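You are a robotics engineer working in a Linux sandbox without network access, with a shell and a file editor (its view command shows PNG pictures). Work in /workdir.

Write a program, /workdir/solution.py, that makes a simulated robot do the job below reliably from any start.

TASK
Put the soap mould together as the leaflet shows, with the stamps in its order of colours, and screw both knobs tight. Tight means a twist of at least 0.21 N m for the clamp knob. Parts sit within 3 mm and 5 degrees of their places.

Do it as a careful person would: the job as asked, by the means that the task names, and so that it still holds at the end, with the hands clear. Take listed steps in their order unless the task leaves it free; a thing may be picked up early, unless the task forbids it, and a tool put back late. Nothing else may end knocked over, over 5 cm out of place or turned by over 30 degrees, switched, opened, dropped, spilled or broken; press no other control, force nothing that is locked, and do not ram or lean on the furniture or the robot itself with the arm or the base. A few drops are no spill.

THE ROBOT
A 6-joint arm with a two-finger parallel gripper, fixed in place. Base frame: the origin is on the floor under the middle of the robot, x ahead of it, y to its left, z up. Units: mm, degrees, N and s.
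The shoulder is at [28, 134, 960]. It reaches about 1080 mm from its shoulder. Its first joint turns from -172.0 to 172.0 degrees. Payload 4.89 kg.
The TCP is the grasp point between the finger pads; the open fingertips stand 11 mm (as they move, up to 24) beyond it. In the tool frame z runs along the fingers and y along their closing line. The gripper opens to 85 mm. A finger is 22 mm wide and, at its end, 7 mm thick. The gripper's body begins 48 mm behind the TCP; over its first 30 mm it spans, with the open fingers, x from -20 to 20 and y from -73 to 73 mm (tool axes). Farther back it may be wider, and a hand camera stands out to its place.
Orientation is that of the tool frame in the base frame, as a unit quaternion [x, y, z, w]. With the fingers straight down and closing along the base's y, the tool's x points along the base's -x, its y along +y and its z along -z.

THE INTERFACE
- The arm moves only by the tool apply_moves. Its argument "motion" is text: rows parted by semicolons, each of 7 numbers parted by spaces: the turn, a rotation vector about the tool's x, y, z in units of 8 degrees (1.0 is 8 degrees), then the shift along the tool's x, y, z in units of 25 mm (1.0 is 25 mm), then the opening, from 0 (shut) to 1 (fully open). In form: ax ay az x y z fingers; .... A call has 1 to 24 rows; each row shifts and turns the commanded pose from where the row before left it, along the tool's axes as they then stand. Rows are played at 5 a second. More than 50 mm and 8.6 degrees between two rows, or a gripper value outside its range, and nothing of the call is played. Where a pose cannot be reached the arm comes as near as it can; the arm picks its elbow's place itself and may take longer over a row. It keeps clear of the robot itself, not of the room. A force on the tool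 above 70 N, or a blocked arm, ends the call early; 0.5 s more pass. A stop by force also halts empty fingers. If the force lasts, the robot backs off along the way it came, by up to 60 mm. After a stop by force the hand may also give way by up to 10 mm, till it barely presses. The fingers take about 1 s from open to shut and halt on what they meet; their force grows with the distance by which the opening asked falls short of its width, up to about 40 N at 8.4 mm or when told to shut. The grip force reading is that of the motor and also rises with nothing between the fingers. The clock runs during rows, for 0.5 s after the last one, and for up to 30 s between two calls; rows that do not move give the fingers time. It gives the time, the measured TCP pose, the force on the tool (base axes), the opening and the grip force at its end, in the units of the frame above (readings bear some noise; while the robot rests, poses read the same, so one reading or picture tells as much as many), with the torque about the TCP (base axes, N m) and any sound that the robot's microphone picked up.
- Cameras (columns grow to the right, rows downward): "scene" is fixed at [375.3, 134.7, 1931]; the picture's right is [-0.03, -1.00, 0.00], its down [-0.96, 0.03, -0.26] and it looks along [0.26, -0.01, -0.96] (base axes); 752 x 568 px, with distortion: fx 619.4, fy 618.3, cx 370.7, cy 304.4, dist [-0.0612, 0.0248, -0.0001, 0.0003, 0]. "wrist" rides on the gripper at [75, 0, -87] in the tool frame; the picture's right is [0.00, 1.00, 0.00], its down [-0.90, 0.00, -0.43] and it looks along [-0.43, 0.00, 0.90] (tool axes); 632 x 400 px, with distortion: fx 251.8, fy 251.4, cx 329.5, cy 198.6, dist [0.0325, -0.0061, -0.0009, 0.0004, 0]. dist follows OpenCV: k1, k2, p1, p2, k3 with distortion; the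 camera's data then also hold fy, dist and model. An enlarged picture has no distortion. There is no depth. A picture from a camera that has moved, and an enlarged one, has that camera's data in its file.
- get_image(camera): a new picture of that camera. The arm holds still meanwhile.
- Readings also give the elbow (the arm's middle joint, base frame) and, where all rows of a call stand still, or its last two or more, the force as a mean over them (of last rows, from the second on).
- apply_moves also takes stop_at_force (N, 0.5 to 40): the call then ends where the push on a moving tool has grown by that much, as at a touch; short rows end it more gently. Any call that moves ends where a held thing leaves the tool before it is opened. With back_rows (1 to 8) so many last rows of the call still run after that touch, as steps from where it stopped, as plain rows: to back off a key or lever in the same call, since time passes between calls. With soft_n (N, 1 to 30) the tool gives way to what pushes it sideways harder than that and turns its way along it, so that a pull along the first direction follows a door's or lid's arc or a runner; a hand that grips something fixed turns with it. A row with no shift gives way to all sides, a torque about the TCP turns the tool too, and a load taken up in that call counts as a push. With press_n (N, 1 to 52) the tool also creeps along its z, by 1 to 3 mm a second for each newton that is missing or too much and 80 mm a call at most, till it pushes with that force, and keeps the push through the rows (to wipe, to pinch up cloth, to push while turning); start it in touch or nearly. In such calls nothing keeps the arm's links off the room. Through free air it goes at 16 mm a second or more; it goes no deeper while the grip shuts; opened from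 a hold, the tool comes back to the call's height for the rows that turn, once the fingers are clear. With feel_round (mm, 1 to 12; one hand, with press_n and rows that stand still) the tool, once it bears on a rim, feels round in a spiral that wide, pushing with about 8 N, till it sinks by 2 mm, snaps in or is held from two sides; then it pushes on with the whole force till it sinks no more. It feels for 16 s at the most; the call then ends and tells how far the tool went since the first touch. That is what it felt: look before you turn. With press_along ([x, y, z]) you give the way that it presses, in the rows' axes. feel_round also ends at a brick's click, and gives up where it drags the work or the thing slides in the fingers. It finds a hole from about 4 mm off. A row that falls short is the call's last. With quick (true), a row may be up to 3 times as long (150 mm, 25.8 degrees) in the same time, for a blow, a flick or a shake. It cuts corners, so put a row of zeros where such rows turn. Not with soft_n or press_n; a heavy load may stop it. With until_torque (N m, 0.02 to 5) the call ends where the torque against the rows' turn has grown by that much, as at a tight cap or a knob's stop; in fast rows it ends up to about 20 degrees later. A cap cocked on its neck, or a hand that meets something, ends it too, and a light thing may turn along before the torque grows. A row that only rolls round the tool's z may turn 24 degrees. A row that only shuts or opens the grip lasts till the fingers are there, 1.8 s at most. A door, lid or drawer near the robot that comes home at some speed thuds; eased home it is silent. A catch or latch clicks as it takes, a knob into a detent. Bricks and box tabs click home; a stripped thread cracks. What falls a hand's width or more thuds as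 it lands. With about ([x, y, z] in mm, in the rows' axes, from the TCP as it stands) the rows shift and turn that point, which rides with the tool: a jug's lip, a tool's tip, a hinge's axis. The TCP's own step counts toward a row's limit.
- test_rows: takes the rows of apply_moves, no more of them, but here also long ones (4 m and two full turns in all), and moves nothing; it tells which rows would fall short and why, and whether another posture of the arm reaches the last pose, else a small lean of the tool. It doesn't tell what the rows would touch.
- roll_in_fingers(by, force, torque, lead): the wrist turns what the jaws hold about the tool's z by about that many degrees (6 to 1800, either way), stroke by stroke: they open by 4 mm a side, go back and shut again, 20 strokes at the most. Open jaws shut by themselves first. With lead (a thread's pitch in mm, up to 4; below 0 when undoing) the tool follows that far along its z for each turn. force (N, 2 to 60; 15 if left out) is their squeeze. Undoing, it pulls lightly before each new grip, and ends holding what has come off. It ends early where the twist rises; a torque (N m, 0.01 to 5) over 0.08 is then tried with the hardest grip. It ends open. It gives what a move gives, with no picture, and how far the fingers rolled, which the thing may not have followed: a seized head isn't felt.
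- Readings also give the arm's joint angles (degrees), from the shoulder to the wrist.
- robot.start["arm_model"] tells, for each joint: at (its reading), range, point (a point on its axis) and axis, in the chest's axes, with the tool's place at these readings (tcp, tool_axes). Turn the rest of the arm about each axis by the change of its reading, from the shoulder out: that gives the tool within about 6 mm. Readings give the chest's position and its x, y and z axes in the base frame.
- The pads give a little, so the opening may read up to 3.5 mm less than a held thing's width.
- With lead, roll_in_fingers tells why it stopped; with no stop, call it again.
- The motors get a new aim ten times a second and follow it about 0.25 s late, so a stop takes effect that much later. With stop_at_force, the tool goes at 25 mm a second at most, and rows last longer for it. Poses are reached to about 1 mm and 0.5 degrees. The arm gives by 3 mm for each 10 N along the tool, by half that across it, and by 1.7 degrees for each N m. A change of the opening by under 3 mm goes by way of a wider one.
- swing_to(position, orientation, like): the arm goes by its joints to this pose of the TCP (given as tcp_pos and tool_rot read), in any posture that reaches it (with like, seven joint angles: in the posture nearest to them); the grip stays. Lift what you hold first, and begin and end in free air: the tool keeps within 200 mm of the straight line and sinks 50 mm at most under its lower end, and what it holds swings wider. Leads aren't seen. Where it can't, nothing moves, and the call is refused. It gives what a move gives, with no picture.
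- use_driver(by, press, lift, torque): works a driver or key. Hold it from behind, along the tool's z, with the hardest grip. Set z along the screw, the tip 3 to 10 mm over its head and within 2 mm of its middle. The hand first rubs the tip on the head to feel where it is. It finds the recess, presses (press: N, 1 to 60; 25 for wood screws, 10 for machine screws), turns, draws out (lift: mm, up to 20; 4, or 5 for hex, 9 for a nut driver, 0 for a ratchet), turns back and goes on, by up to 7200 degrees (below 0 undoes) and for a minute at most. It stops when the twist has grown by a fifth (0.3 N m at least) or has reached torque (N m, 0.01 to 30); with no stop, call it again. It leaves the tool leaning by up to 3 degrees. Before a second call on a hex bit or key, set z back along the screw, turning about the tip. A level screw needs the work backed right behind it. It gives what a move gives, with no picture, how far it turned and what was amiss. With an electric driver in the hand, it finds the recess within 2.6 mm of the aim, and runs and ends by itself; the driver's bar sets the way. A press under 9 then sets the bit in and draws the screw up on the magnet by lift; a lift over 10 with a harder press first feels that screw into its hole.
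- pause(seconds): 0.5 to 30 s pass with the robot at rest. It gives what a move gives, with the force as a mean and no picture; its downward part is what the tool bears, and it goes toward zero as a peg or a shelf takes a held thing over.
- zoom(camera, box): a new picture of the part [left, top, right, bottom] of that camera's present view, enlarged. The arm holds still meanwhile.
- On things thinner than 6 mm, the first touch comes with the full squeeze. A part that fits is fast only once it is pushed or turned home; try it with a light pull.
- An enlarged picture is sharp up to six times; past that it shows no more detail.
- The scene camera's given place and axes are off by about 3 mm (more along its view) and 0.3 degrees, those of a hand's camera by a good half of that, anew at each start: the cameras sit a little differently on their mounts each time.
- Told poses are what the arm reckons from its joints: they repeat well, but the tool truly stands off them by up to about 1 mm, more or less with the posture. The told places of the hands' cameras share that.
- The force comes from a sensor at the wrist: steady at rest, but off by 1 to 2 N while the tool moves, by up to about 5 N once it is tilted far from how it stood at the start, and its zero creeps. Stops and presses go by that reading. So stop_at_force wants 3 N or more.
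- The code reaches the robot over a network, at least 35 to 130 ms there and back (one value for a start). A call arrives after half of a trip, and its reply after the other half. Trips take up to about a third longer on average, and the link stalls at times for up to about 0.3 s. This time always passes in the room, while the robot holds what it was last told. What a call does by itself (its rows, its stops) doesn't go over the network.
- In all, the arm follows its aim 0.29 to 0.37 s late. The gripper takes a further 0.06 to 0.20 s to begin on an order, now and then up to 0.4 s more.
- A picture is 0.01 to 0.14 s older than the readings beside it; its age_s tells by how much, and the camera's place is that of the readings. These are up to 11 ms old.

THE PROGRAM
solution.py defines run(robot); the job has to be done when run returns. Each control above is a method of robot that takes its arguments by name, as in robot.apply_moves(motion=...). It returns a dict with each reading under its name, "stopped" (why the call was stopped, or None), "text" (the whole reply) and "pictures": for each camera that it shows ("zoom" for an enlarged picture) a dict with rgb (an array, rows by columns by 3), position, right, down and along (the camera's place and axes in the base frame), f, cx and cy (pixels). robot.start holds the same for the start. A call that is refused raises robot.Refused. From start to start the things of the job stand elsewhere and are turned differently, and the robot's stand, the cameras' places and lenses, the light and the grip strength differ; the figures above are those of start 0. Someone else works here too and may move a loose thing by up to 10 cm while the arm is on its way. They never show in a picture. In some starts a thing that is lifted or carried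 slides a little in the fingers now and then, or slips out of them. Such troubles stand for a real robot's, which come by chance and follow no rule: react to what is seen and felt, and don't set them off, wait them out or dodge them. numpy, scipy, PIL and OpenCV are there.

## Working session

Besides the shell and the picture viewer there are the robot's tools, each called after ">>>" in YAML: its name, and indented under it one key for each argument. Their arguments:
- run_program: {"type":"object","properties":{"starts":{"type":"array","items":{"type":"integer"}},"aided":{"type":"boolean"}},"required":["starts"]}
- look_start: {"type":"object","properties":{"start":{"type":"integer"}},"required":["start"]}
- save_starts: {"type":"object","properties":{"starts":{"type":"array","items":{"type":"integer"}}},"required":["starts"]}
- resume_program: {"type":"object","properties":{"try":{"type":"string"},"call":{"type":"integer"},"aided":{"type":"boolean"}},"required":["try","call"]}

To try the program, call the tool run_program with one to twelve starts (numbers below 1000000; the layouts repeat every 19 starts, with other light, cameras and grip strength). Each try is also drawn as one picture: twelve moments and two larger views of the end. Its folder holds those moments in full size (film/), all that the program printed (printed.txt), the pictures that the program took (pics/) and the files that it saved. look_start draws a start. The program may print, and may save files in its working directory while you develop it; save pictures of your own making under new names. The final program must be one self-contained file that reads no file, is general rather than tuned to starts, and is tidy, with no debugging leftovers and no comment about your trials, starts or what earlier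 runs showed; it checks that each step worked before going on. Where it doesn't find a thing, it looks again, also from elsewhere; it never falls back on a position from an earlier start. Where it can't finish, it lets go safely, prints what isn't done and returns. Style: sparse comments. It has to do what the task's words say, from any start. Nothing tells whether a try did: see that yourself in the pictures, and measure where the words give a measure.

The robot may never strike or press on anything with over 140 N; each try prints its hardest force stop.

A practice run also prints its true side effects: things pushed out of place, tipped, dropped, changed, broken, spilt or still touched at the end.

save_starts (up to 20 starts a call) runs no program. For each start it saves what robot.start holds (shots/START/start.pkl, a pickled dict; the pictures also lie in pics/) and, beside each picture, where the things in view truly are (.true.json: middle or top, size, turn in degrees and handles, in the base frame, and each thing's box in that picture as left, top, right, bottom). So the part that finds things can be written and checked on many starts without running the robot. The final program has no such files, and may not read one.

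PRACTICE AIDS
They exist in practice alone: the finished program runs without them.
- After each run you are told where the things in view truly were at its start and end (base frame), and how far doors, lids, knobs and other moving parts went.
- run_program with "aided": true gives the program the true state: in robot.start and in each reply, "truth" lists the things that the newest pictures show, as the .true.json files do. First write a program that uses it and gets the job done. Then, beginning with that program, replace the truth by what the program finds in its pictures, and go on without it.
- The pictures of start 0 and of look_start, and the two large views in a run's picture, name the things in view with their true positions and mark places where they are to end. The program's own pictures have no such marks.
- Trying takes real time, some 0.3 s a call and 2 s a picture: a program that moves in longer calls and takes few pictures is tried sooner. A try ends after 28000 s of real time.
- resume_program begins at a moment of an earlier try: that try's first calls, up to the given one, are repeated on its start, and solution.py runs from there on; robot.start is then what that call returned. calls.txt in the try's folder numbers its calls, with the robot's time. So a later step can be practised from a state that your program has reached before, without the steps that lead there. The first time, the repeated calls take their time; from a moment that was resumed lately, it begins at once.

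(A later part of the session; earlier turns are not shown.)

```bash
cd /workdir && cat src/h_job.py
```

```text
# ---------------------------------------------------------------- looking

STATIONS = ((-170, 0), (-170, 380), (40, 380), (40, 0), (40, -380), (-170, -380))
BASE_VIEWS = (((-110, 0, 290), 180, 0), ((-40, 110, 250), 115, 0), ((-60, 0, 230), 180, 12),  # place, heading, pitch
              ((-40, -110, 250), 255, 0), ((-190, 0, 260), 180, -12))


class Scout:
    """Takes the camera round the bench and keeps the bench's list of parts true."""

    def __init__(self, arm, eye, bench):
        self.arm, self.eye, self.bench = arm, eye, bench
        self.white = self.order = None

    def aim_camera(self, place, heading, pitch):
        """Takes the camera to a place in the mould's frame, or as near to it as there is room."""
        bench = self.bench
        obstacles = Obstacles(bench.solids())
        place, home = carry(bench.frame, place), np.array([520, bench.frame[1, 3], place[2] + bench.frame[2, 3]])
        for share in np.linspace(0, 1, 31):
            T = downward((0, 0, 0), heading + bearing(bench.frame[:3, 0]), pitch - 45 * share * (pitch > 0))
            T = shift(*(place + share * (home - place) - carry(T, CAMERA[:3, 3]))) @ T
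            if bench.room(T, obstacles, self.arm.opening) > 22:
                return bench.go(T)
        raise Trouble("there is no clear place to look from")

    def panoramas(self, spots, height):
        stations = []
        for x, y in spots:
            self.aim_camera((x, y, height), 180, 10)
            stations.append(self.eye.panorama())
        return stations

    def find_mould(self):
        for place in ((580, 220, 1200), (680, 220, 1150), (500, 50, 1150), (500, 400, 1150)):
            self.bench.go(downward(place, 180, 5))
            T = find_base(self.eye.panorama())
            if T is not None:
                return self.bench.set_mould(T)
        raise Trouble("the base is not to be seen")

    def calibrate(self, views):
        """Views of the base from several sides give both its pose and the camera's seat on the hand."""
        slack = (5, 5, 3, 0.3, 0.3, 2)
        T, _ = fit(BASE, self.bench.mould, views[:2], (), slack, 5, (3, 2, 1))
        T, backing = fit(BASE, T, views, (), slack, 0, (4, 3, 2, 1.2, 0.7, 0.5, 0.5), self.eye)
        if backing < 0.6:
            raise Trouble("the base does not look as it should")
        self.bench.set_mould(T)

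    def read_leaflet(self):
        frame = self.bench.frame
        for place in ((-90, 0, 400), (-130, -80, 380), (-130, 80, 380), (-40, 0, 430)):
            self.aim_camera(place, 180, -28)
            room = [(x, y, z) for x, z in ((120, TABLE), (370, 240)) for y in (-300, 300)]
            T = find_leaflet(self.eye.shoot(carry(frame, room), 1)[0], frame)
            if T is not None:
                self.bench.set_leaflet(T)
                plan = read_plan(self.eye.shoot(carry(T, [(x, y, 0) for x in (0, 210) for y in (-50, -150)]), 1)[0], T)
                if plan:
                    self.white, self.order = plan
                    return
        raise Trouble("the leaflet cannot be read")

    def first_look(self):
        self.find_mould()
        views = []
        for place, heading, pitch in BASE_VIEWS:
            self.aim_camera(place, heading, pitch)
            views += self.eye.shoot(carry(self.bench.mould, BASE.edges[:, :3]), 2.2)
        self.calibrate(views)
        self.read_leaflet()
        stations = self.panoramas(STATIONS, 450)
        self.calibrate(views + sum(stations, []))
        take_stock(stations, self.bench, (-290, 330), (-665, 665), self.white, (MAT, TABLE))
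        self.search()

    def check_mould(self):
        """The mat can be pushed along the table, and what stands on it goes with it."""
        bench, views = self.bench, []
        for place, heading, pitch in BASE_VIEWS[:2]:
            self.aim_camera(place, heading, pitch)
            views += self.eye.shoot(carry(bench.mould, BASE.edges[:, :3]), 2.2)
        solids = [part.solid for part in bench.parts]
        fits = [fit(BASE, bench.mould, views, solids, (5, 5, 0.2, 0.05, 0.05, 2), search, (4, 3, 2, 1.2, 0.7, 0.5))
                for search in (0, 10, 30)]
        T, backing = max(fits, key=lambda found: found[1])
        if backing > 0.6 and BASE.stray(T, bench.mould) > 1.2:
            for part in bench.parts:
                if floor_at(bench.local(part.T[:3, 3])) > TABLE:
                    part.T = T @ inv(bench.mould) @ part.T
            bench.set_mould(T)

    def search(self, around=None):
        """Looks for missing parts, first round a point if one is given, then all over the table."""
        bench, heights = self.bench, (MAT, TABLE, 0, 12, WALL_TOP)
        if around is not None and any(map(bench.missing, KIT)):
            x, y, _ = bench.local(around)
            stations = self.panoramas(((x - 60, y - 100), (x - 150, y), (x - 60, y + 100)), 340)
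            take_stock(stations, bench, (max(x - 260, -330), x + 260), (y - 270, y + 270), self.white, heights)
        if any(map(bench.missing, KIT)):
            stations = self.panoramas(np.add(STATIONS, np.random.uniform(-50, 50, 2)), 430)
            take_stock(stations, bench, (-330, 400), (-665, 665), self.white, heights)

    def sighting(self, part, views=None):
        """The part in the given views, or from where the hand is."""
        if views is None:
            views = self.eye.shoot(part.solid.skin(25), 2)
        return Sighting(part.shape, views, self.bench.solids(part), self.white)

    def inspect(self, part):
        """Measures a part from close by. If it is no longer there, it is searched for."""
        bench, shape, views = self.bench, part.shape, []
        lower = 25 if upward(part.T) == 0 or shape.disc and upward(part.T) == 1 else 0
        aside = np.random.uniform(-25, 25) * any(old.shape is shape for old in bench.gone)
        for lean, around in ((30 + lower, 35 + aside), (14 + lower, aside - 60)):
            spots = list(itertools.islice(bench.vantages(part.T[:3, 3], 190 + shape.size[0] / 4, lean, around), 8))
            if spots:
                bench.go(next(filter(bench.route, spots), spots[0]))
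                views += self.sighting(part).views
        T, sureness = self.sighting(part, views).recognise(part.T, 4) if views else (None, 0)
        if sureness < 0.66:
            bench.forget(part)
            raise Trouble("a %s is not where it was" % shape.name)
        part.T = T

    def measure_hold(self):
        """Sees how the held part sits in the fingers. False if that is not to be made out."""
        bench, part = self.bench, self.bench.held
        part.T = self.arm.T @ bench.hold
        skin = part.solid.skin(25)
        sighting = self.sighting(part, self.eye.shoot(np.vstack([skin, skin - 6 * Z]), 2))
        if not sighting.views:
            return False
        hold, sureness = sighting.held(bench.hold)
        if sureness > 0.6:
            bench.hold = hold
        return sureness > 0.6


# ---------------------------------------------------------------- handling

# Steps of a board's leading corner at the slot's mouth: shares of the start's offsets along and across and of the
# push along, millimetres across and up, and shares of the roll and pitch.
TIP_IN = ((1, 1, 0, 0, 6, 1, 1), (1, 1, 0, 0, 1, 1, 1), (1, 1, 0, 0, -2, 1, 1), (1, 1, 0, 0, -2.5, 1, 1),
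          (0, 1, 0, 0, -2.5, 1, 1), (0, 1, 1, 0, -2.5, 1, 1), (0, 1, 1, 0, -2.5, 1, 0.5), (0, 1, 1, 0, -2.5, 1, 0),
          (0, 1, 1, 0, -3, 1, 0), (0, 0, 1, 0, -3.5, 1, 0), (0, 0, 1, 1.2, -3.5, 1, 0), (0, 0, 1, 1.2, -3.5, 1, 0),
          (0, 0, 1, 1.2, -3.5, 0.66, 0), (0, 0, 1, 1.2, -3.5, 0.33, 0), (0, 0, 1, 1.2, -3.5, 0, 0),
          (0, 0, 1, 1, -4, -0.1, 0), (0, 0, 0, 0, -5, 0, 0), (0, 0, 0, 0, -7, 0, 0), (0, 0, 0, 0, -7, 0, 0))
DROP_HEIGHT, GROOVE_NUDGE, DRAG_PRESS = 11.0, 1.5, 6.0
WEDGING = 2.3  # the force along a board that tells that its end has missed the slot
THREAD_PITCH, THREAD_START, TIGHT = 1.25, 9.0, 0.35


class Hand:
    """Picks parts up, puts them down and fits them."""

    def __init__(self, robot, arm, bench, scout):
        self.robot, self.arm, self.bench, self.scout = robot, arm, bench, scout
        self.grip = None

    def holding(self):
        return self.grip.width - min(4.5, 0.6 * self.grip.width) < self.arm.width < self.grip.width + 2.5

    def check_hold(self):
        if not self.holding():
            raise Trouble("the %s has left the fingers" % self.bench.held.shape.name)

    def reach_in(self, tool, shallow=False):
        """Takes the open fingers straight ahead to this pose, but not into anything."""
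        arm = self.arm
        arm.settle(tool @ shift(z=4 - APPROACH), 0.5)
        before = arm.still()
        arm.move(tool @ shift(z=2.5 * shallow), stride=4 if shallow else 45, stop_at_force=8, rest=2)
        push = (before - arm.force) @ tool[:3, 2]
        if gap(arm.T, tool)[2] > 2.5:
            raise Trouble("the fingers met something on their way in")
        if push > 2:
            arm.aim = arm.T
            arm.move(arm.T @ shift(z=-0.2 * push - 0.6))

    def shut(self, part, grip, tool):
        arm = self.arm
        arm.set_fingers(grip.width - 14 if grip.shallow else 0)  # the tips come forward as the fingers shut
        arm.still()
        self.grip = grip
        if not self.holding():
            raise Trouble("the fingers did not close on the %s" % part.shape.name)
        offset = gap(tool, arm.T)
        self.bench.held, self.bench.hold = part, shift(-offset[0], 0, -offset[2]) @ grip.hold

    def pick(self, part, move):
        arm, bench, grip = self.arm, self.bench, move.grip
        opening, way = way_in(part.shape, move.start, grip)
        if abs(arm.width - opening) > 1.5:
            arm.set_fingers(opening)
        bench.go(way[0] @ shift(z=-APPROACH))
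        slack = np.r_[0.3 + 1.2 * (np.abs(part.T[2, :3]) < 0.7), 0.3, 0.3, 0.5]
        T, sureness = self.scout.sighting(part).fit(part.T, slack, by_colour=not part.shape.disc)
        if sureness < 0.6 or apart(T, part.T)[0] > 3:
            raise Trouble("a %s is not where it was" % part.shape.name)
        way, part.T = [T @ inv(part.T) @ tool for tool in way], T
        self.reach_in(way[0], grip.shallow)
        if len(way) > 1:
            arm.play(way[1:-1])
            arm.opening = grip.width + 2
            arm.move(way[-1], rest=1)
        self.shut(part, grip, way[-1])
        inside = (np.abs(bench.local(T[:3, 3])[:2]) < BASE.size[:2] / 2).all()
        lift = np.clip(25 + bench.mould[2, 3] + WALL_TOP * inside - T[2, 3], 25, 50)
        if not arm.move(raised(arm.aim, 12), raised(arm.aim, lift), stride=12, rest=1):
            raise Trouble("the %s did not come up" % part.shape.name)
        self.check_hold()
        self.scout.measure_hold()

    def drag(self, part, tool, way):
        """Draws a part along with the shut fingertips pressed on it."""
        arm = self.arm
        arm.set_fingers(0)
        self.bench.go(raised(tool, APPROACH))
        arm.move(raised(tool, -3), stride=6, stop_at_force=4, rest=1)
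        arm.move(shift(*way) @ arm.aim, stride=3, press_n=DRAG_PRESS)
        arm.aim, part.T = arm.T, shift(*way) @ part.T
        arm.move(raised(arm.T, APPROACH + 10), stride=14)

    def true_up(self, side, inward):
        """Grips a fitted side where it belongs, which sets it upright, and presses it to one wall of its groove."""
        bench, planner = self.bench, Planner(self.bench, side, None)
        grips = [Grip(grip.hold, grip.width, 30, grip.cost) for grip in grips_of(SIDE) if grip.hold[2, 2] < -0.999]
        grip = min(grips, key=lambda grip: grip.cost + planner.best_start(side.T, grip)[0])
        cost, start = planner.best_start(side.T, grip)
        if cost < np.inf:
            tool = start @ inv(grip.hold)
            self.arm.set_fingers(grip.width + grip.play)
            bench.go(tool @ shift(z=-APPROACH))
            self.reach_in(tool)
            self.shut(side, grip, tool)
            self.arm.move(shift(*GROOVE_NUDGE * (1 if inward else -1) * start[:3, 1]) @ tool)
            self.push_home(tool)
            self.let_go()

    def present(self, T, height):
        """Takes the held part to some height over T. True if it is seen how it then sits in the fingers."""
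        self.bench.go(raised(T, height) @ inv(self.bench.hold))
        self.check_hold()
        return self.scout.measure_hold()

    def skirt(self, seat):
        """Carries the held part round the front of the mould, rather than over its open cells."""
        bench = self.bench
        start, goal = (bench.local(T[:3, 3])[1] for T in (bench.held.T, seat))
        if start * goal < 0:
            for y in np.sign([start, goal]) * 200:
                corner = pose(seat[:3, :3], carry(bench.frame, (-140, y, STUD_TOP + 10))) @ inv(bench.hold)
                if bench.route(corner):
                    bench.go(corner, rest=0)

    def let_go(self):
        arm, bench = self.arm, self.bench
        arm.aim = arm.T
        bench.held.T = arm.T @ bench.hold
        bench.held = None
        arm.set_fingers(self.grip.width + min(self.grip.play, 10))
        arm.move(arm.aim @ shift(z=-APPROACH - 10), stride=14, rest=1)

    def set_down(self, T):
        arm, bench = self.arm, self.bench
        if bench.held.shape.thin and upward(T) != 1:
            for _ in range(3):
                self.present(T, 25 + RACK_HEIGHT)
                tool = T @ inv(bench.hold)
                arm.settle(raised(tool, 12 + RACK_HEIGHT))
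                self.push_home(tool, (1.8, 2.8))
                if arm.T[2, 3] - tool[2, 3] < RACK_HEIGHT - 3:
                    break
            arm.move(raised(arm.T, -10), stride=2.5, stop_at_force=12, rest=1)
        else:
            self.present(T, 25)
            tool = T @ inv(bench.hold)
            arm.settle(raised(tool, 12), 1)
            arm.move(raised(tool, -2), stride=2.5, stop_at_force=5, rest=2)
            self.check_hold()
        self.let_go()

    def push_home(self, tool, wiggles=()):
        """Lowers the held part, with wiggles of these radii where it catches. True if it gets down to this height."""
        arm = self.arm
        for radius in (*wiggles, None):
            arm.move(pose(tool[:3, :3], (*arm.aim[:2, 3], tool[2, 3] - 2.5)), stride=4, stop_at_force=10, rest=2)
            self.check_hold()
            height = arm.T[2, 3] - tool[2, 3]
            if height < 1.8 or not radius:
                return height < 1.8
            middle = raised(tool, height - 2.5)
            circles = zip(np.linspace(0.8, radius, 18), np.arange(18) * np.pi / 3)
            arm.play([shift(r * np.cos(a), r * np.sin(a)) @ middle for r, a in circles] + [middle])

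    def check_slide(self, hold, limit):
        """The held part should still sit as it did."""
        bench = self.bench
        seen, bench.hold = bench.hold, hold
        if bench.held.shape.stray(hold, seen) > limit:
            raise Trouble("the %s has slid in the fingers" % bench.held.shape.name)

    def tip_in(self, place, seat):
        """Feeds the held board into its slots corner first. False if it is left riding on their rims."""
        arm, hold = self.arm, self.bench.hold
        along, across, push = place.tipping[2:]
        arm.travel(tipped(place, seat, -along, -across, 12, 1, 1) @ inv(hold), rest=2)
        before = arm.force
        arm.play([tipped(place, seat, c * push - a * along, y - b * across, z, roll, pitch) @ inv(hold)
                  for a, b, c, y, z, roll, pitch in TIP_IN])
        self.check_hold()
        if place.shape is SIDE:
            return arm.move(shift(*-GROOVE_NUDGE * seat[:3, 1]) @ arm.aim)
        self.scout.measure_hold()
        self.check_slide(hold, 3.5)
        return (arm.force - before)[2] < 10

    def drop_in(self, seat):
        """Lets a board fall the last bit, as pushing it from the fingers could lever a side; then presses on it."""
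        arm, part = self.arm, self.bench.held
        self.let_go()
        opening, top = arm.opening, seat[2, 3] + part.shape.size[2] / 2 + tip_length(0)
        tool = pose((swing(arm.T[:3, 2], -Z) @ arm.T)[:3, :3], (*(seat @ inv(self.bench.hold))[:2, 3], top))
        arm.set_fingers(0)
        arm.move(raised(tool, DROP_HEIGHT + 2))
        arm.move(raised(tool, -2), stride=4, stop_at_force=8, rest=2)
        part.T = raised(seat, arm.T[2, 3] - top)
        arm.aim = arm.T
        arm.move(raised(tool, 26))
        arm.set_fingers(opening)

    def insert(self, place, seat):
        arm, bench, shape = self.arm, self.bench, place.shape
        if shape is KNOB:
            self.skirt(seat)
        for attempt in range(3 if shape.disc else 2):
            aim, hold = shift(*np.random.uniform(-0.7, 0.7, 2) * (attempt > 0)) @ seat, bench.hold
            if not self.present(aim, place.mouth + (14 if shape.disc else 24)):
                raise Trouble("the %s does not sit in the fingers as it should" % shape.name)
            if shape.thin:  # seen edge-on, it shows that it has slid but hardly how
                self.check_slide(hold, 2.2)
            tool = aim @ inv(bench.hold)
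            if bench.room(tool, Obstacles(bench.solids()), self.grip.width + 4) < -2:
                raise Trouble("the %s has slid too far in the fingers" % shape.name)
            if shape is KNOB:
                level = swing(tool[:3, 2], -Z) @ tool
                tool = shift(*(aim[:3, 3] + THREAD_START * Z - (level @ bench.hold)[:3, 3])) @ level
            if not place.tipping:
                arm.settle(raised(tool, place.mouth + 4 - THREAD_START * (shape is KNOB)))
            wiggles = (1.0,) if shape in BOARDS else (1.8,) if shape is BAR else (1.8, 2.8)
            falls = shape in (END, LONG, SHORT)
            entered, before = not place.tipping or self.tip_in(place, aim), arm.force
            home = entered and self.push_home(raised(tool, DROP_HEIGHT * falls), wiggles)
            wedged = falls and abs((arm.force - before) @ seat[:3, 0]) > WEDGING
            if home and not wedged:
                return self.screw(seat) if shape is KNOB else self.drop_in(seat) if falls else self.let_go()
            arm.aim = arm.T
            arm.move(raised(arm.T, 4), raised(arm.T, place.mouth + 14 - arm.T[2, 3] + tool[2, 3]), stride=10)
            if wedged:
                break
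        raise Jam("the %s does not go in" % shape.name)

    def screw(self, seat):
        """Turns the held knob down its stud until the twist says that it is tight."""
        arm, bench = self.arm, self.bench
        knob, stopped = bench.held, None
        for _ in range(6):
            stopped = arm.read(self.robot.roll_in_fingers(by=900, force=25, torque=TIGHT, lead=THREAD_PITCH))["stopped"]
            if stopped:
                break
        knob.tight = "twist" in (stopped or "")
        self.let_go()
        knob.T = pose(seat[:3, :3], (*seat[:2, 3], knob.T[2, 3]))

    def recover(self):
        """Leaves the hand empty and clear after some trouble."""
        arm, bench = self.arm, self.bench
        arm.aim = arm.T
        arm.still()
        if bench.held and not self.holding():
            bench.held.T = arm.T @ bench.hold
            bench.forget(bench.held)
            bench.held = None
        if bench.held:
            foot = carry(arm.T @ bench.hold, bench.held.shape.solid.skin(400))[:, 2].min()
            rise = bench.mould[2, 3] + STUD_TOP + 10 - foot
            arm.move(raised(arm.T, np.clip(rise, 0, 70)), stride=12, stop_at_force=25)
            self.set_down(Planner(bench, bench.held, None).parking(Grip(bench.hold, self.grip.width, 7, shallow=True)))
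        else:
            if self.grip and arm.opening < self.grip.width:
                arm.set_fingers(arm.width + 12)
            if bench.room(arm.T, Obstacles(bench.solids()), arm.width) < 25:
                arm.move(arm.T @ shift(z=-APPROACH), stride=14, stop_at_force=15)

    def abandon(self):
        """Lowers a part that is still held onto whatever is under it, and lets go."""
        if self.bench.held:
            self.arm.move(raised(self.arm.T, -350), stride=10, stop_at_force=6, rest=1)
            self.let_go()


# ---------------------------------------------------------------- the job

ROUNDS = 18  # tries for each place


class Job:
    def __init__(self, robot):
        self.arm = Arm(robot)
        self.bench = Bench(self.arm)
        self.scout = Scout(self.arm, Eye(robot, self.arm), self.bench)
        self.hand = Hand(robot, self.arm, self.bench, self.scout)
        self.mishaps = Trouble, robot.Refused
        self.left, self.last = None, None

    def seated(self, part, place):
        seat = self.bench.mould @ place.T
        if part.shape.disc:
            off, tilt = np.linalg.norm(part.T[:3, 3] - seat[:3, 3]), angle(part.T[:3, 2], seat[:3, 2])
        else:
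            off, tilt = min((apart(part.T @ twin, seat) for twin in part.shape.twins), key=lambda pair: pair[1])
        return off < 2.4 and tilt < 4 and (part.tight or part.shape is not KNOB)

    def choose(self, place):
        bench = self.bench
        if any(part.shape is place.shape for part in bench.gone) and bench.missing(place.shape):
            self.scout.search([part for part in bench.gone if part.shape is place.shape][-1].T[:3, 3])
        elif bench.missing(place.shape):
            self.scout.search()
        loose = [part for part in bench.parts if part.shape is place.shape and not part.fitted]
        if not loose:
            bench.gone = [part for part in bench.gone if part.shape is not place.shape]
            raise Trouble("no %s is to be seen" % place.shape.name)

        def rank(part):
            spot = bench.local(part.T[:3, 3])
            distance = np.linalg.norm(spot - place.T[:3, 3])
            return (distance > 20, floor_at(spot) < 0, part.failures, part is not self.last, upward(part.T) != 2,
                    distance)

        return min(loose, key=rank)

    def clear_away(self, part, poses, margin):
        """Puts aside the loose part that lies nearest to this one in these poses. False if none is moved."""
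        bench = self.bench
        points = np.vstack([carry(T, part.shape.solid.skin(5)) for T in poses])
        others = [other for other in bench.parts if other is not part and not other.fitted]
        for other in sorted(others, key=lambda other: other.solid.distance(points).min()):
            if other.solid.distance(points).min() < margin:
                self.scout.inspect(other)
                move = Planner(bench, other, None, points).next_move()
                if move:
                    self.hand.pick(other, move)
                    self.hand.set_down(move.end)
                    return True
        return False

    def bring(self, part, place):
        """One grip toward filling the place with this part. True if it has been put in."""
        hand, seat = self.hand, self.bench.mould @ place.T
        if self.clear_away(part, [raised(seat, height) for height in range(0, 90, 15)], 1):
            return False
        planner = Planner(self.bench, part, place)
        move = planner.next_move()
        drag = (not move or len(part.missed) > 1) and planner.drag()
        if drag or not move:
            part.missed.clear()
            flat = part.shape in BOARDS and upward(part.T) == 1
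            if drag:
                hand.drag(part, *drag)
            elif part.failures < 2 or not self.clear_away(
                    part, [part.T, seat] + [planner.overhanging(OVERHANG_SPOTS[0])] * flat, ELBOW_ROOM):
                raise Trouble("there is no room to grip a %s" % part.shape.name)
            return False
        stuck = part.shape in (END, SHORT) and apart(part.T, seat)[0] < 20
        part.missed.append(move.start @ inv(move.grip.hold))
        hand.pick(part, move)
        part.missed.clear()
        if not move.final:
            hand.set_down(move.end)
            part.failures -= 1
            return False
        if stuck:
            raise Jam("the %s was stuck between the sides" % part.shape.name)
        hand.insert(place, move.end)
        return True

    def advance(self, place):
        """True once a part is seen to sit in the place."""
        part = self.last = self.choose(place)
        part.failures += 1
        self.arm.opening = place.shape.size[1] + 14
        self.scout.inspect(part)
        if not self.seated(part, place):
            if not self.bring(part, place):
                return False
            part.T, sureness = self.scout.sighting(part).fit(part.T, (1.2, 1.2, 1.2, 1.5, 1.5, 1.5))
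            if sureness < 0.7 or not self.seated(part, place):
                return False
        part.T, part.fitted = self.bench.mould @ place.T, True
        return True

    def square_sides(self, inward):
        """A side that leans a little in its groove keeps the other parts out."""
        for part in self.bench.parts:
            if part.shape is SIDE and part.fitted:
                seat = part.T
                self.hand.true_up(part, inward)
                part.T = seat

    def fill(self, place):
        troubles, mended, squared = 0, 0, place.shape is not BAR or self.bench.fitted(BAR)
        for _ in range(ROUNDS):
            try:
                if mended < troubles:
                    self.hand.recover()
                    if troubles % 3 == 0 or not squared:
                        self.scout.check_mould()
                mended = troubles
                if not squared:
                    squared = True
                    self.square_sides(place.shape is BAR)
                if self.advance(place):
                    return
            except self.mishaps as trouble:
                print("Trying again: %s." % trouble)
                troubles += 1
                squared &= not isinstance(trouble, Jam)
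        raise Trouble("the %s could not be fitted" % place.shape.name)

    def survey(self):
        for _ in range(3):
            try:
                return self.scout.first_look()
            except self.mishaps as trouble:
                print("Looking again: %s." % trouble)
        raise Trouble("the bench cannot be made out")

    def assemble(self):
        self.survey()
        self.left = places(self.scout.order)
        while self.left:
            self.fill(self.left[0])
            self.left.pop(0)

    def put_back(self):
        if self.bench.held:
            self.hand.recover()

    def stand_clear(self):
        if self.bench.room(self.arm.T, Obstacles(self.bench.solids()), FULL_OPEN) > 5:
            self.arm.opening = FULL_OPEN
        self.bench.go(downward((450, 230, 1090), 180))


def run(robot):
    job = Job(robot)
    for stage in (job.assemble, job.put_back, job.hand.abandon, job.stand_clear):
        try:
            stage()
        except Exception as error:  # whatever goes wrong, the hand must still let go and stand clear
            print("Stopped: %s." % error)
    if job.left is None:
        print("Not done: no part is fitted.")
    elif job.left:
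        print("Not done: %s." % ", ".join(place.shape.name for place in job.left))
    else:
        print("The mould is together and both knobs are tight.")
```

```bash
cd /workdir && cat src/e_bench.py src/d_vision.py dev/t38.py dev/t34.py dev/t33.py dev/t37.py
```

```text
# ---------------------------------------------------------------- the bench and the ways across it

class Part:
    def __init__(self, shape, T):
        self.shape, self.T = shape, T
        self.fitted, self.tight, self.failures = False, False, 0
        self.missed = []  # tool poses in which it could not be taken

    @property
    def solid(self):
        return self.shape.solid.moved(self.T)


def floor_at(point):
    """The height of what lies under a point of the mould's frame."""
    if abs(point[0]) < BASE.size[0] / 2 and abs(point[1]) < BASE.size[1] / 2:
        return 0.0
    return MAT if MAT_X[0] < point[0] < MAT_X[1] and MAT_Y[0] < point[1] < MAT_Y[1] else TABLE


class Bench:
    """What is known to stand within reach."""

    def __init__(self, arm):
        self.arm = arm
        self.mould = self.frame = self.table = self.leaflet = self.held = self.hold = None
        self.fixed = [block((300, 1400), (-900, 1100), (0, BENCH_HEIGHT + 100))]
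        self.parts, self.gone = [], []
        self.trail = []  # the last poses that the tool went to

    def set_mould(self, T):
        """Until parts are listed, the table's place is told by the mould's."""
        self.mould = T
        self.frame = shift(*T[:3, 3]) @ turn(Z, bearing(T[:3, 0]))
        self.table = self.table if self.parts else self.frame
        table, *walls = (solid.moved(self.table) for solid in surroundings())
        self.fixed = [table] + [solid.moved(self.frame) for solid in fixtures()] + walls
        self.fixed.append(self.leaflet or LEAFLET_ROOM.moved(self.frame))

    def set_leaflet(self, T):
        self.fixed[-1] = self.leaflet = block((-214, 214), (-155, 152), (-130, 3)).moved(T)

    def local(self, points):
        return carry(inv(self.frame), points)

    def missing(self, shape):
        return KIT[shape] - sum(part.shape is shape for part in self.parts)

    def fitted(self, shape):
        return any(part.shape is shape and part.fitted for part in self.parts)

    def forget(self, part):
        self.parts.remove(part)
        self.gone.append(part)

    def solids(self, *without):
        return self.fixed + [part.solid for part in self.parts if part not in without and part is not self.held]

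    def room(self, T, obstacles, opening, load=None):
        """How much room the hand, its load and the arm have with the tool at T."""
        posture = self.arm.posture(T)
        if posture is None or abs(posture[0]) > ROLL_LIMIT:
            return -np.inf
        groups = hand_balls(round(opening)) + ((load,) if load else ())
        least = 30.0
        for points, radii in groups:
            least = min(least, obstacles.room(carry(T, points), radii))
            if least < -3:
                return least
        return min(least, obstacles.room(posture[1], posture[2] + 12))

    def route(self, goal, start=None):
        """The corners of the lowest clear way to the goal, if there is one."""
        arm, obstacles = self.arm, Obstacles(self.solids())
        opening = max(arm.width, arm.opening)
        load = loose_load = None
        if self.held:
            points = carry(self.hold, self.held.shape.solid.skin(6))
            load, loose_load = (points, 0.0), (points, 0.12 * np.linalg.norm(points, axis=1))

        def clear(A, B, margin):
            return all(self.room(T, obstacles, opening, loose_load if margin > 8 else load) > margin
                       for T in arm.between(A, B, 14))

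        def corner(T, rise, pull):
            if pull is None:  # a load is carried over the table rather than over its edge
                return shift(np.clip(TABLE_X[0] + 110 - self.local(T[:3, 3])[0], 0, rise), 0, rise) @ T
            return shift(*rise * (Z + pull * unit((arm.origin - T[:3, 3]) * (1, 1, 0)))) @ T

        start = arm.aim if start is None else start
        tight = [min(self.room(T, obstacles, opening, load), 8) - 1.5 for T in (start, goal)]
        low = max(start[2, 3], goal[2, 3])
        if min(tight) > 6 and clear(start, goal, 20):
            return [goal]
        for pull, detour in [(None, False)] * bool(self.held) + [(0, False), (0.7, False), (0, True), (0.7, True)]:
            for lift in (0, 12, 25, 40, 60, 85, 120, 170, 230):
                corners = [corner(T, low + lift - T[2, 3], pull) for T in (start, goal)]
                if detour:
                    corners.insert(1, downward((550, 180, low + lift), 190))
                if (all(clear(A, B, 11) for A, B in zip(corners, corners[1:]))
                        and clear(start, corners[0], tight[0]) and clear(corners[-1], goal, tight[1])):
                    return corners + [goal]
        return None

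    def go(self, goal, rest=1):
        arm, corners = self.arm, self.route(goal)
        if not corners and self.room(arm.T, Obstacles(self.solids()), arm.width) < 12:
            inward = unit((arm.origin - arm.T[:3, 3]) * (1, 1, 0))
            escapes = [shift(*40 * (Z + share * inward)) @ arm.T for share in (0, 1, -1)] + self.trail[:1]
            arm.move(next(filter(arm.reaches, escapes), escapes[0]), stride=10, stop_at_force=15, rest=1)
            corners = self.route(goal)
        for via in self.trail:
            if not corners and self.room(via, Obstacles(self.solids()), arm.width) > 18:
                legs = self.route(via), self.route(goal, via)
                corners = all(legs) and legs[0] + legs[1]
        if not corners:
            raise Trouble("there is no clear way for the hand")
        self.trail = [goal] + self.trail[:5]
        if not arm.travel(*corners, rest=rest):
            raise Trouble("the move ended early: %s" % (arm.reply["stopped"] or "out of reach"))

    def vantages(self, target, distance, lean, around, above=12.0):
        """Clear tool poses from which the camera sees the target at this distance and lean from upright.

        around is the side that it looks from, 0 being the robot's; above is the sight line's angle to the fingers.
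        """
        obstacles = Obstacles(self.solids())
        toward = bearing(self.arm.origin - target) % 360
        wanted = (turn(Z, toward + around) @ turn(Y, lean))[:3, 2]
        spare = (turn(Z, toward) @ turn(Y, 55))[:3, 2]
        for share, stretch, heading in itertools.product(np.linspace(0, 1, 11), (1, 1.25), (0, -35, 35)):
            away = unit(wanted + share * (spare - wanted))
            T = downward((0, 0, 0), toward + heading)
            T = swing((T @ turn(Y, -above))[:3, 2], -away) @ T
            T = shift(*(target + stretch * distance * away - carry(T, CAMERA[:3, 3]))) @ T
            if self.room(T, obstacles, self.arm.opening) > 18:
                yield T


# ---------------------------------------------------------------- pictures and edge fitting

class View:
    """An enlarged picture from the hand's camera."""

    def __init__(self, picture, eye, opening):
        self.eye, self.opening, self.rgb = eye, opening, picture["rgb"]
        axes = np.array([picture["right"], picture["down"], picture["along"]], float).T
        self.told = pose(Rotation.from_matrix(axes).as_matrix(), picture["position"])
        self.f, self.centre = picture["f"], np.array([picture["cx"], picture["cy"]])
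        self.levels = {}

    @property
    def mount(self):
        """Where the camera would be if it sat just as it should on the hand."""
        return pose(self.eye.bias[:3, :3].T @ self.told[:3, :3], self.told[:3, 3] - self.eye.bias[:3, 3])

    @property
    def T(self):
        return self.mount @ self.eye.error

    @property
    def tool(self):
        return self.mount @ inv(CAMERA)

    def level(self, n):
        if n not in self.levels:
            self.levels[n] = cv2.pyrDown(self.level(n - 1)) if n else self.rgb
        return self.levels[n]

    def project(self, points):
        local = carry(inv(self.T), points)
        return local[..., :2] / np.maximum(local[..., 2:], 1) * self.f + self.centre

    def frames(self, pixels, border=4):
        return ((pixels > border) & (pixels < np.array(self.rgb.shape[1::-1]) - 1 - border)).all(-1)

    def shows(self, points, solids=(), grow=1.0):
        """Which points lie in the picture with neither the fingers nor the solids before them."""
        seen = self.frames(self.project(points))
        eye, tool = self.T[:3, 3], self.tool
        for solid in [part.moved(tool) for part in finger_solids(self.opening)] + list(solids):
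            if seen.any():
                seen[seen] = ~solid.hides(eye, points[seen], grow)
        return seen

    def free(self):
        """A mask of the pixels that the fingers leave free."""
        mask = np.pad(np.ones(np.array(self.rgb.shape[:2]) - 2, np.uint8), 1)
        for solid in finger_solids(self.opening)[1:]:
            if solid.T[2, 3] > -70:
                outline = self.project(carry(self.tool, solid.skin(200)))
                hull = cv2.convexHull(np.clip(outline, -9000, 9000).astype(np.int32))
                cv2.fillConvexPoly(mask, hull, 0)
                cv2.polylines(mask, [hull], True, 0, int(self.f / 40))
        return mask

    def colours(self, points):
        pixels = self.project(points).astype(np.float32)
        grid = pixels.reshape(len(pixels), -1, 2)
        found = cv2.remap(self.rgb, grid[..., 0], grid[..., 1], cv2.INTER_LINEAR)
        return found.reshape(*pixels.shape[:-1], 3).astype(float)


class Eye:
    """The hand's camera. bias is how its told pose differs from the tool's readings, in the base's axes;
    error is how far it truly sits from its seat on the hand."""

    def __init__(self, robot, arm):
        self.robot, self.arm = robot, arm
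        self.lens = robot.start["pictures"]["wrist"]
        self.size = np.array(self.lens["rgb"].shape[1::-1], float)
        self.error, self.bias, self.biases = np.eye(4), np.eye(4), []

    def zoom(self, middle, times):
        half = self.size / times / 2
        middle = np.clip(middle, half, self.size - half)
        reply = self.robot.zoom(camera="wrist", box=[float(v) for v in (*middle - half, *middle + half)])
        view = View(reply["pictures"]["zoom"], self, self.arm.width)
        mount = self.arm.T @ CAMERA
        self.biases.append(np.r_[(view.told - mount)[:3, 3], mount[:3, :3] @ gap(mount, view.told)[3:]])
        self.bias = twist(np.median(self.biases[:200], axis=0))
        return view

    def pixels(self, tool, points):
        local = carry(inv(tool @ CAMERA @ self.error), points)
        flat = local[..., :2] / np.maximum(local[..., 2:], 1)
        spread = (flat ** 2).sum(-1, keepdims=True)
        k1, k2 = self.lens["dist"][:2]
        warp = 1 + k1 * np.minimum(spread, 2.5) + k2 * np.minimum(spread, 2.5) ** 2
        return flat * warp * self.lens["f"] + (self.lens["cx"], self.lens["cy"])

    def shoot(self, points, least=2.5, most=6.0):
        """As few pictures as hold the points, each enlarged at least so many times."""
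        pixels = self.pixels(self.arm.T, points)
        pixels = pixels[((pixels > 0) & (pixels < self.size)).all(1)]
        if not len(pixels):
            return []
        low, high = pixels.min(0) - 7, pixels.max(0) + 7
        counts = np.ceil((high - low) / self.size * least).astype(int)
        cell = (high - low) / counts
        times = min(most, (self.size / cell).min())
        middles = [low + cell * (np.array(index) + 0.5) for index in np.ndindex(*counts)]
        return [self.zoom(m, times) for m in middles if (np.abs(pixels - m) < cell / 2).all(1).any()]

    def panorama(self):
        return [self.zoom(self.size * (u, v), 2.4) for v in (0.21, 0.6) for u in (0.3, 0.7)]


class Trace:
    """The edges of a shape that one view shows, and the picture's contrast across them."""
    STEP = 0.5

    def __init__(self, shape, T, view, solids, lengthwise):
        self.view = view
        self.faint = (0.3, 0.7) if shape.disc else (0, 0.5)  # the strengths that count for nothing and in full
        eye = carry(inv(T), view.T[:3, 3])
        sight = unit(eye - shape.edges[:, :3])
        facing = np.maximum((sight * shape.edges[:, 6:9]).sum(1), (sight * shape.edges[:, 9:]).sum(1))
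        keep = (facing > 0.07) & (np.abs((sight * shape.edges[:, 3:6]).sum(1)) < 0.93)
        if not lengthwise:
            keep &= np.abs(shape.edges[:, 3]) < 0.9
        if not shape.disc:
            keep &= ~shape.body.hides(eye, shape.edges[:, :3], -0.4)
        keep[keep] = view.shows(carry(T, shape.edges[keep, :3]), solids, 0.8)
        self.edges, self.line = shape.edges[keep], shape.line[keep]

    def scan(self, T, reach):
        view = self.view
        points = carry(T, self.edges[:, :3])
        self.origin = view.project(points)
        along = unit(view.project(points + self.edges[:, 3:6] @ T[:3, :3].T) - self.origin)
        self.across = along[:, ::-1] * (1, -1)
        self.scale = view.f / np.median(carry(inv(view.T), points)[:, 2])
        self.reach = max(2.0, reach * self.scale)
        level = int(np.clip(np.ceil(np.log2(self.reach / 14)), 0, 3))
        self.grain = 2 ** level
        count = int((self.reach / self.grain + 3) / self.STEP)
        steps = np.arange(-count, count + 1) * self.STEP
        self.offsets = steps * self.grain
        line = (self.origin / self.grain)[:, None] + steps[:, None] * self.across[:, None]
        profile = 0
        for aside in (-1.2, 0, 1.2):
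            grid = (line + aside * along[:, None]).astype(np.float32)
            profile = profile + cv2.remap(view.level(level), grid[..., 0], grid[..., 1], cv2.INTER_CUBIC,
                                          borderMode=cv2.BORDER_REPLICATE) / np.float32(3)
        slope = ndimage.gaussian_filter1d(profile, 0.75 / self.STEP, axis=1, order=1) / self.STEP
        light = ndimage.uniform_filter1d(profile.mean(2), 9, axis=1)
        self.contrast = np.linalg.norm(slope, axis=2) / (light + 40)
        self.strength = self.contrast ** 2 / (self.contrast ** 2 + 0.03 ** 2)

    def match(self):
        """For each sample the offset of the likeliest edge, and its strength."""
        c = self.contrast
        peak = np.zeros(c.shape, bool)
        peak[:, 1:-1] = (c[:, 1:-1] >= c[:, :-2]) & (c[:, 1:-1] > c[:, 2:])
        merit = peak * self.strength * c ** 0.3 * np.exp(-(self.offsets / self.reach) ** 2)
        best = np.clip(merit.argmax(1), 1, c.shape[1] - 2)
        rows = np.arange(len(best))
        before, at, after = c[rows, best - 1], c[rows, best], c[rows, best + 1]
        fine = np.clip((before - after) / (2 * (before - 2 * at + after) - 1e-9), -1, 1)
        return self.offsets[best] + fine * self.STEP * self.grain, self.strength[rows, best] * peak[rows, best]

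    def slopes(self, T):
        """Pixels across each edge for a step of the part (six numbers) and of the camera (six more)."""
        to_camera = inv(self.view.T) @ T
        local = carry(to_camera, self.edges[:, :3])
        sideways = -(self.across * local[:, :2]).sum(1) / local[:, 2]
        push = np.c_[self.across, sideways] * self.view.f / local[:, 2:]
        own = push @ to_camera[:3, :3]
        return np.hstack([own, np.radians(np.cross(self.edges[:, :3], own)), -push, -np.radians(np.cross(local, push))])


def traces_of(shape, T, views, solids, lengthwise=True):
    near = [s for s in solids if s.distance(T[:3, 3]) < shape.size.max() / 2 + 120
            and s.top > T[2, 3] - shape.size.min() / 2 + 2]
    traces = [Trace(shape, T, view, near, lengthwise) for view in views
              if view.frames(view.project(carry(T, shape.edges[::7, :3]))).any()]
    return [trace for trace in traces if len(trace.edges) > (5 if lengthwise else 1)]


def slide(traces, T, moves, reach):
    """Of some small steps of the part, the one that lays most of its edges on contrast."""
    total = np.zeros(len(moves))
    for trace in traces:
        trace.scan(T, reach)
        index = np.rint((trace.slopes(T)[:, :6] @ moves.T - trace.offsets[0]) / (trace.STEP * trace.grain))
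        inside = (index >= 0) & (index < len(trace.offsets))
        merit = trace.strength * np.minimum(trace.contrast / 0.15, 1) ** 0.5
        found = np.take_along_axis(merit, np.where(inside, index, 0).astype(int), 1) * inside
        total += (found / np.sqrt(np.bincount(trace.line)[trace.line])[:, None]).sum(0)
    return moves[np.argmax(total - 1e-3 * np.linalg.norm(moves, axis=1))]


def tally(traces, T, strict=False):
    """How much edge the pictures bear out, and how much is in sight; short edges count for more than their length."""
    found = total = 0.0
    for trace in traces:
        trace.scan(T, 0.8)
        offset, strength = trace.match()
        miss = np.abs(offset) / np.hypot(1.2, 0.5 * trace.scale)
        hits = np.interp(strength, trace.faint, (0, 1)) * (1 / (1 + 6 * miss ** 2) if strict else miss < 1)
        weights = 1 / np.sqrt(np.bincount(trace.line)[trace.line])
        found, total = found + hits @ weights, total + weights.sum()
    return found, total


def fit(shape, T, views, solids=(), slack=(3, 3, 1, 1, 1, 2), search=0.0, reaches=(2, 1.2, 0.7, 0.5), eye=None):
    """Lays a shape's edges on those in the views. Gives its pose and the share of them that is borne out.

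    slack is how far the pose may be from T, along and round its own axes; search is the radius of a first
    search over the table; with eye, that camera's error is fitted too.
    """
    traces = traces_of(shape, T, views, solids)
    if not traces:
        return T, 0.0
    if search:
        span = np.linspace(-search, search, 2 * int(min(search / 0.6, 12)) + 1)
        moves = np.array([(x, y, 0) for x in span for y in span]) @ T[:3, :3]
        T = T @ twist(slide(traces, T, np.hstack([moves, 0 * moves]), 1.3 * search))
        traces = traces_of(shape, T, views, solids) or traces
    guess, count = T, 12 if eye else 6
    stiffness = 1 / np.r_[slack, 2, 2, 2, 0.3, 0.3, 0.3][:count] ** 2
    for reach in reaches:
        slopes, offsets, weights, widths = [], [], [], []
        for trace in traces:
            trace.scan(T, reach)
            offset, strength = trace.match()
            noise = np.hypot(0.5 * trace.grain, 0.12 * trace.scale)
            slopes.append(trace.slopes(T)[:, :count] / noise)
            offsets.append(offset / noise)
            weights.append(strength ** 2 / np.sqrt(np.bincount(trace.line)[trace.line]))
            widths.append(np.full(len(offset), max(1.0, 0.25 * trace.reach / noise)))
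        slopes, offsets, weights, widths = map(np.concatenate, (slopes, offsets, weights, widths))
        drift = np.r_[gap(guess, T), gap(np.eye(4), eye.error) if eye else []]
        step = np.zeros(count)
        for loosen in (3, 2, 1.4, 1, 1):
            trust = weights / (1 + ((offsets - slopes @ step) / (widths * loosen)) ** 2) ** 2
            step = np.linalg.solve(slopes.T @ (slopes * trust[:, None]) + np.diag(stiffness),
                                   slopes.T @ (trust * offsets) - stiffness * drift)
        T = T @ twist(step[:6])
        if eye:
            eye.error = eye.error @ twist(step[6:])
    found, total = tally(traces, T)
    return T, (found + 1.5) / (total + 3)


from t11 import *
from sg import sights, sighting
def own(sg,T):
    traces=traces_of(sg.shape,T,sg.views,sg.solids); f0,t0=tally(traces,T); found=total=0
    near=[s for s in sg.solids if not s.disc and s.distance(T[:3,3])<sg.shape.size[0]/2+120]
    for tr in traces:
        pts=carry(T,tr.edges[:,:3]); b=np.any([s.edge_on(tr.view.T[:3,3],pts) for s in near],axis=0)
        off,st=tr.match(); miss=np.abs(off)/np.hypot(1.2,0.5*tr.scale); hits=np.interp(st,tr.faint,(0,1))*(miss<1); w=1/np.sqrt(np.bincount(tr.line)[tr.line])
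        found+=(hits*~b)@w; total+=w@~b
    fs,_=tally(traces,T,True); fc,tc=sg.cross_edges(T)
    return (f0+1.5)/(t0+3),(found+1.5)/(total+3),total/max(t0,1e-9),fs/max(t0,1e-9),(fc+2)/(tc+2),sg.doubt(T)
if __name__=='__main__':
  for run in sys.argv[1:]:
    S=sights(run); b,pl=bench_of(sorted(glob.glob('runs/%s*/state*.pkl'%run))[0])
    for n,d in enumerate(S):
        if SH[d['shape']].disc or d['tag'] not in ('inspect','weighed','take_stock'): continue
        r=own(sighting(d),d['T'])
        if r[0]>0.66: print(run[-3:],n,d['tag'][:4],d['shape'][:9].ljust(9),' '.join('%4d'%v for v in L(b,d['T'])),'| all %.2f own %.2f share %.2f strict %.2f cross %.2f doubt %.2f'%r)
from t33 import *
import lib
CASES.update({'232':('038_start232',None,None,END)})
def go(run,n,state,shape):
    b,sg,st=setup(run,n,state,shape)
    rec=Sighting.recognise
    def r2(s,T,k):
        r=rec(s,T,k); print('   hint',s.shape.name,L(b,T),'->',L(b,r[0]),round(r[1],2)); return r
    Sighting.recognise=r2; k=len(b.parts); t=time.time()
    if len(st)==3:
        x,y,_=b.local(st[1][0].T[:3,3])+(150,0,0); xs,ys=(max(x-260,-330),x+260),(y-270,y+270)
    else: xs,ys=(-330,400),(-665,665)
    print(run,n,len(st),'missing',[(s.name,b.missing(s)) for s in KIT if b.missing(s)])
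    take_stock(st,b,xs,ys,sg.white,(MAT,TABLE,0,12,WALL_TOP)); Sighting.recognise=rec
    print('added',[(p.shape.name,L(b,p.T)) for p in b.parts[k:]],round(time.time()-t),'s')
if __name__=='__main__':
  for k in sys.argv[1:]: go(*CASES[k])
from t11 import *
from sg import sights, sighting
CASES={'240':('038_start240',114,'13',SHORT),'230':('038_start230',85,'12',LONG),'246':('038_start246',43,'08',SIDE),'244':('038_start244',56,'09',SIDE)}
def setup(run,n,state,shape):
    S=sights(run); sg=sighting(S[n]); b,pl=bench_of('runs/%s/state%s.pkl'%(run,state))
    b.parts=[p for p in b.parts if any(apart(p.T,s.T)[0]<4 for s in sg.solids)]
    return b,sg,[sg.views[i:i+4] for i in range(0,len(sg.views),4)]
if __name__=='__main__':
  for k in sys.argv[1:]:
    run,n,state,shape=CASES[k]; b,sg,st=setup(*CASES[k])
    x,y,_=b.local(st[1][0].T[:3,3])+(150,0,0); t=time.time()
    la=Layer(st,b.frame@shift(z=10),(max(x-260,-330),x+260),(y-270,y+270),sg.white)
    le=Leaning(la,shape,Obstacles(b.solids())); E=le.edges(); t1=time.time()-t
    B=sorted(le.boards(),key=lambda h:-h[0]); print(k,'edges',len(E),'boards',len(B),round(t1,1),round(time.time()-t,1),'s')
    for s,T in B[:6]:
        r=Sighting(shape,sg.views,b.solids(),sg.white).recognise(T,4); print('  %.2f'%s,L(b,T),'->',L(b,r[0]),'%.2f'%r[1])
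from t11 import *
from sg import sights, sighting
def replay(run,n,verbose=True):
    S=sights(run); d=S[n]; sg=sighting(d); b,pl=bench_of(sorted(glob.glob('runs/%s*/state*.pkl'%run))[0])
    f=Sighting.fit
    def f2(s,T,slack,*a,**k):
        r=f(s,T,slack,*a,**k)
        if verbose: print('  ',p6(inv(b.frame)@T).round(1),'->',p6(inv(b.frame)@r[0]).round(1),'%.2f'%r[1],'slots %.1f'%s.slots_shown(r[0]),'strict %.1f/%.1f'%tally(traces_of(s.shape,r[0],s.views,s.solids),r[0],True),slack)
        return r
    Sighting.fit=f2; r=sg.recognise(d['T0'],4); Sighting.fit=f
    print(run,n,d['shape'],L(b,d['T0']),'->',p6(inv(b.frame)@r[0]).round(1),'%.2f'%r[1]); return b,sg,r
if __name__=='__main__':
    for n in sys.argv[2].split(','): replay(sys.argv[1],int(n),len(sys.argv)<4)
```

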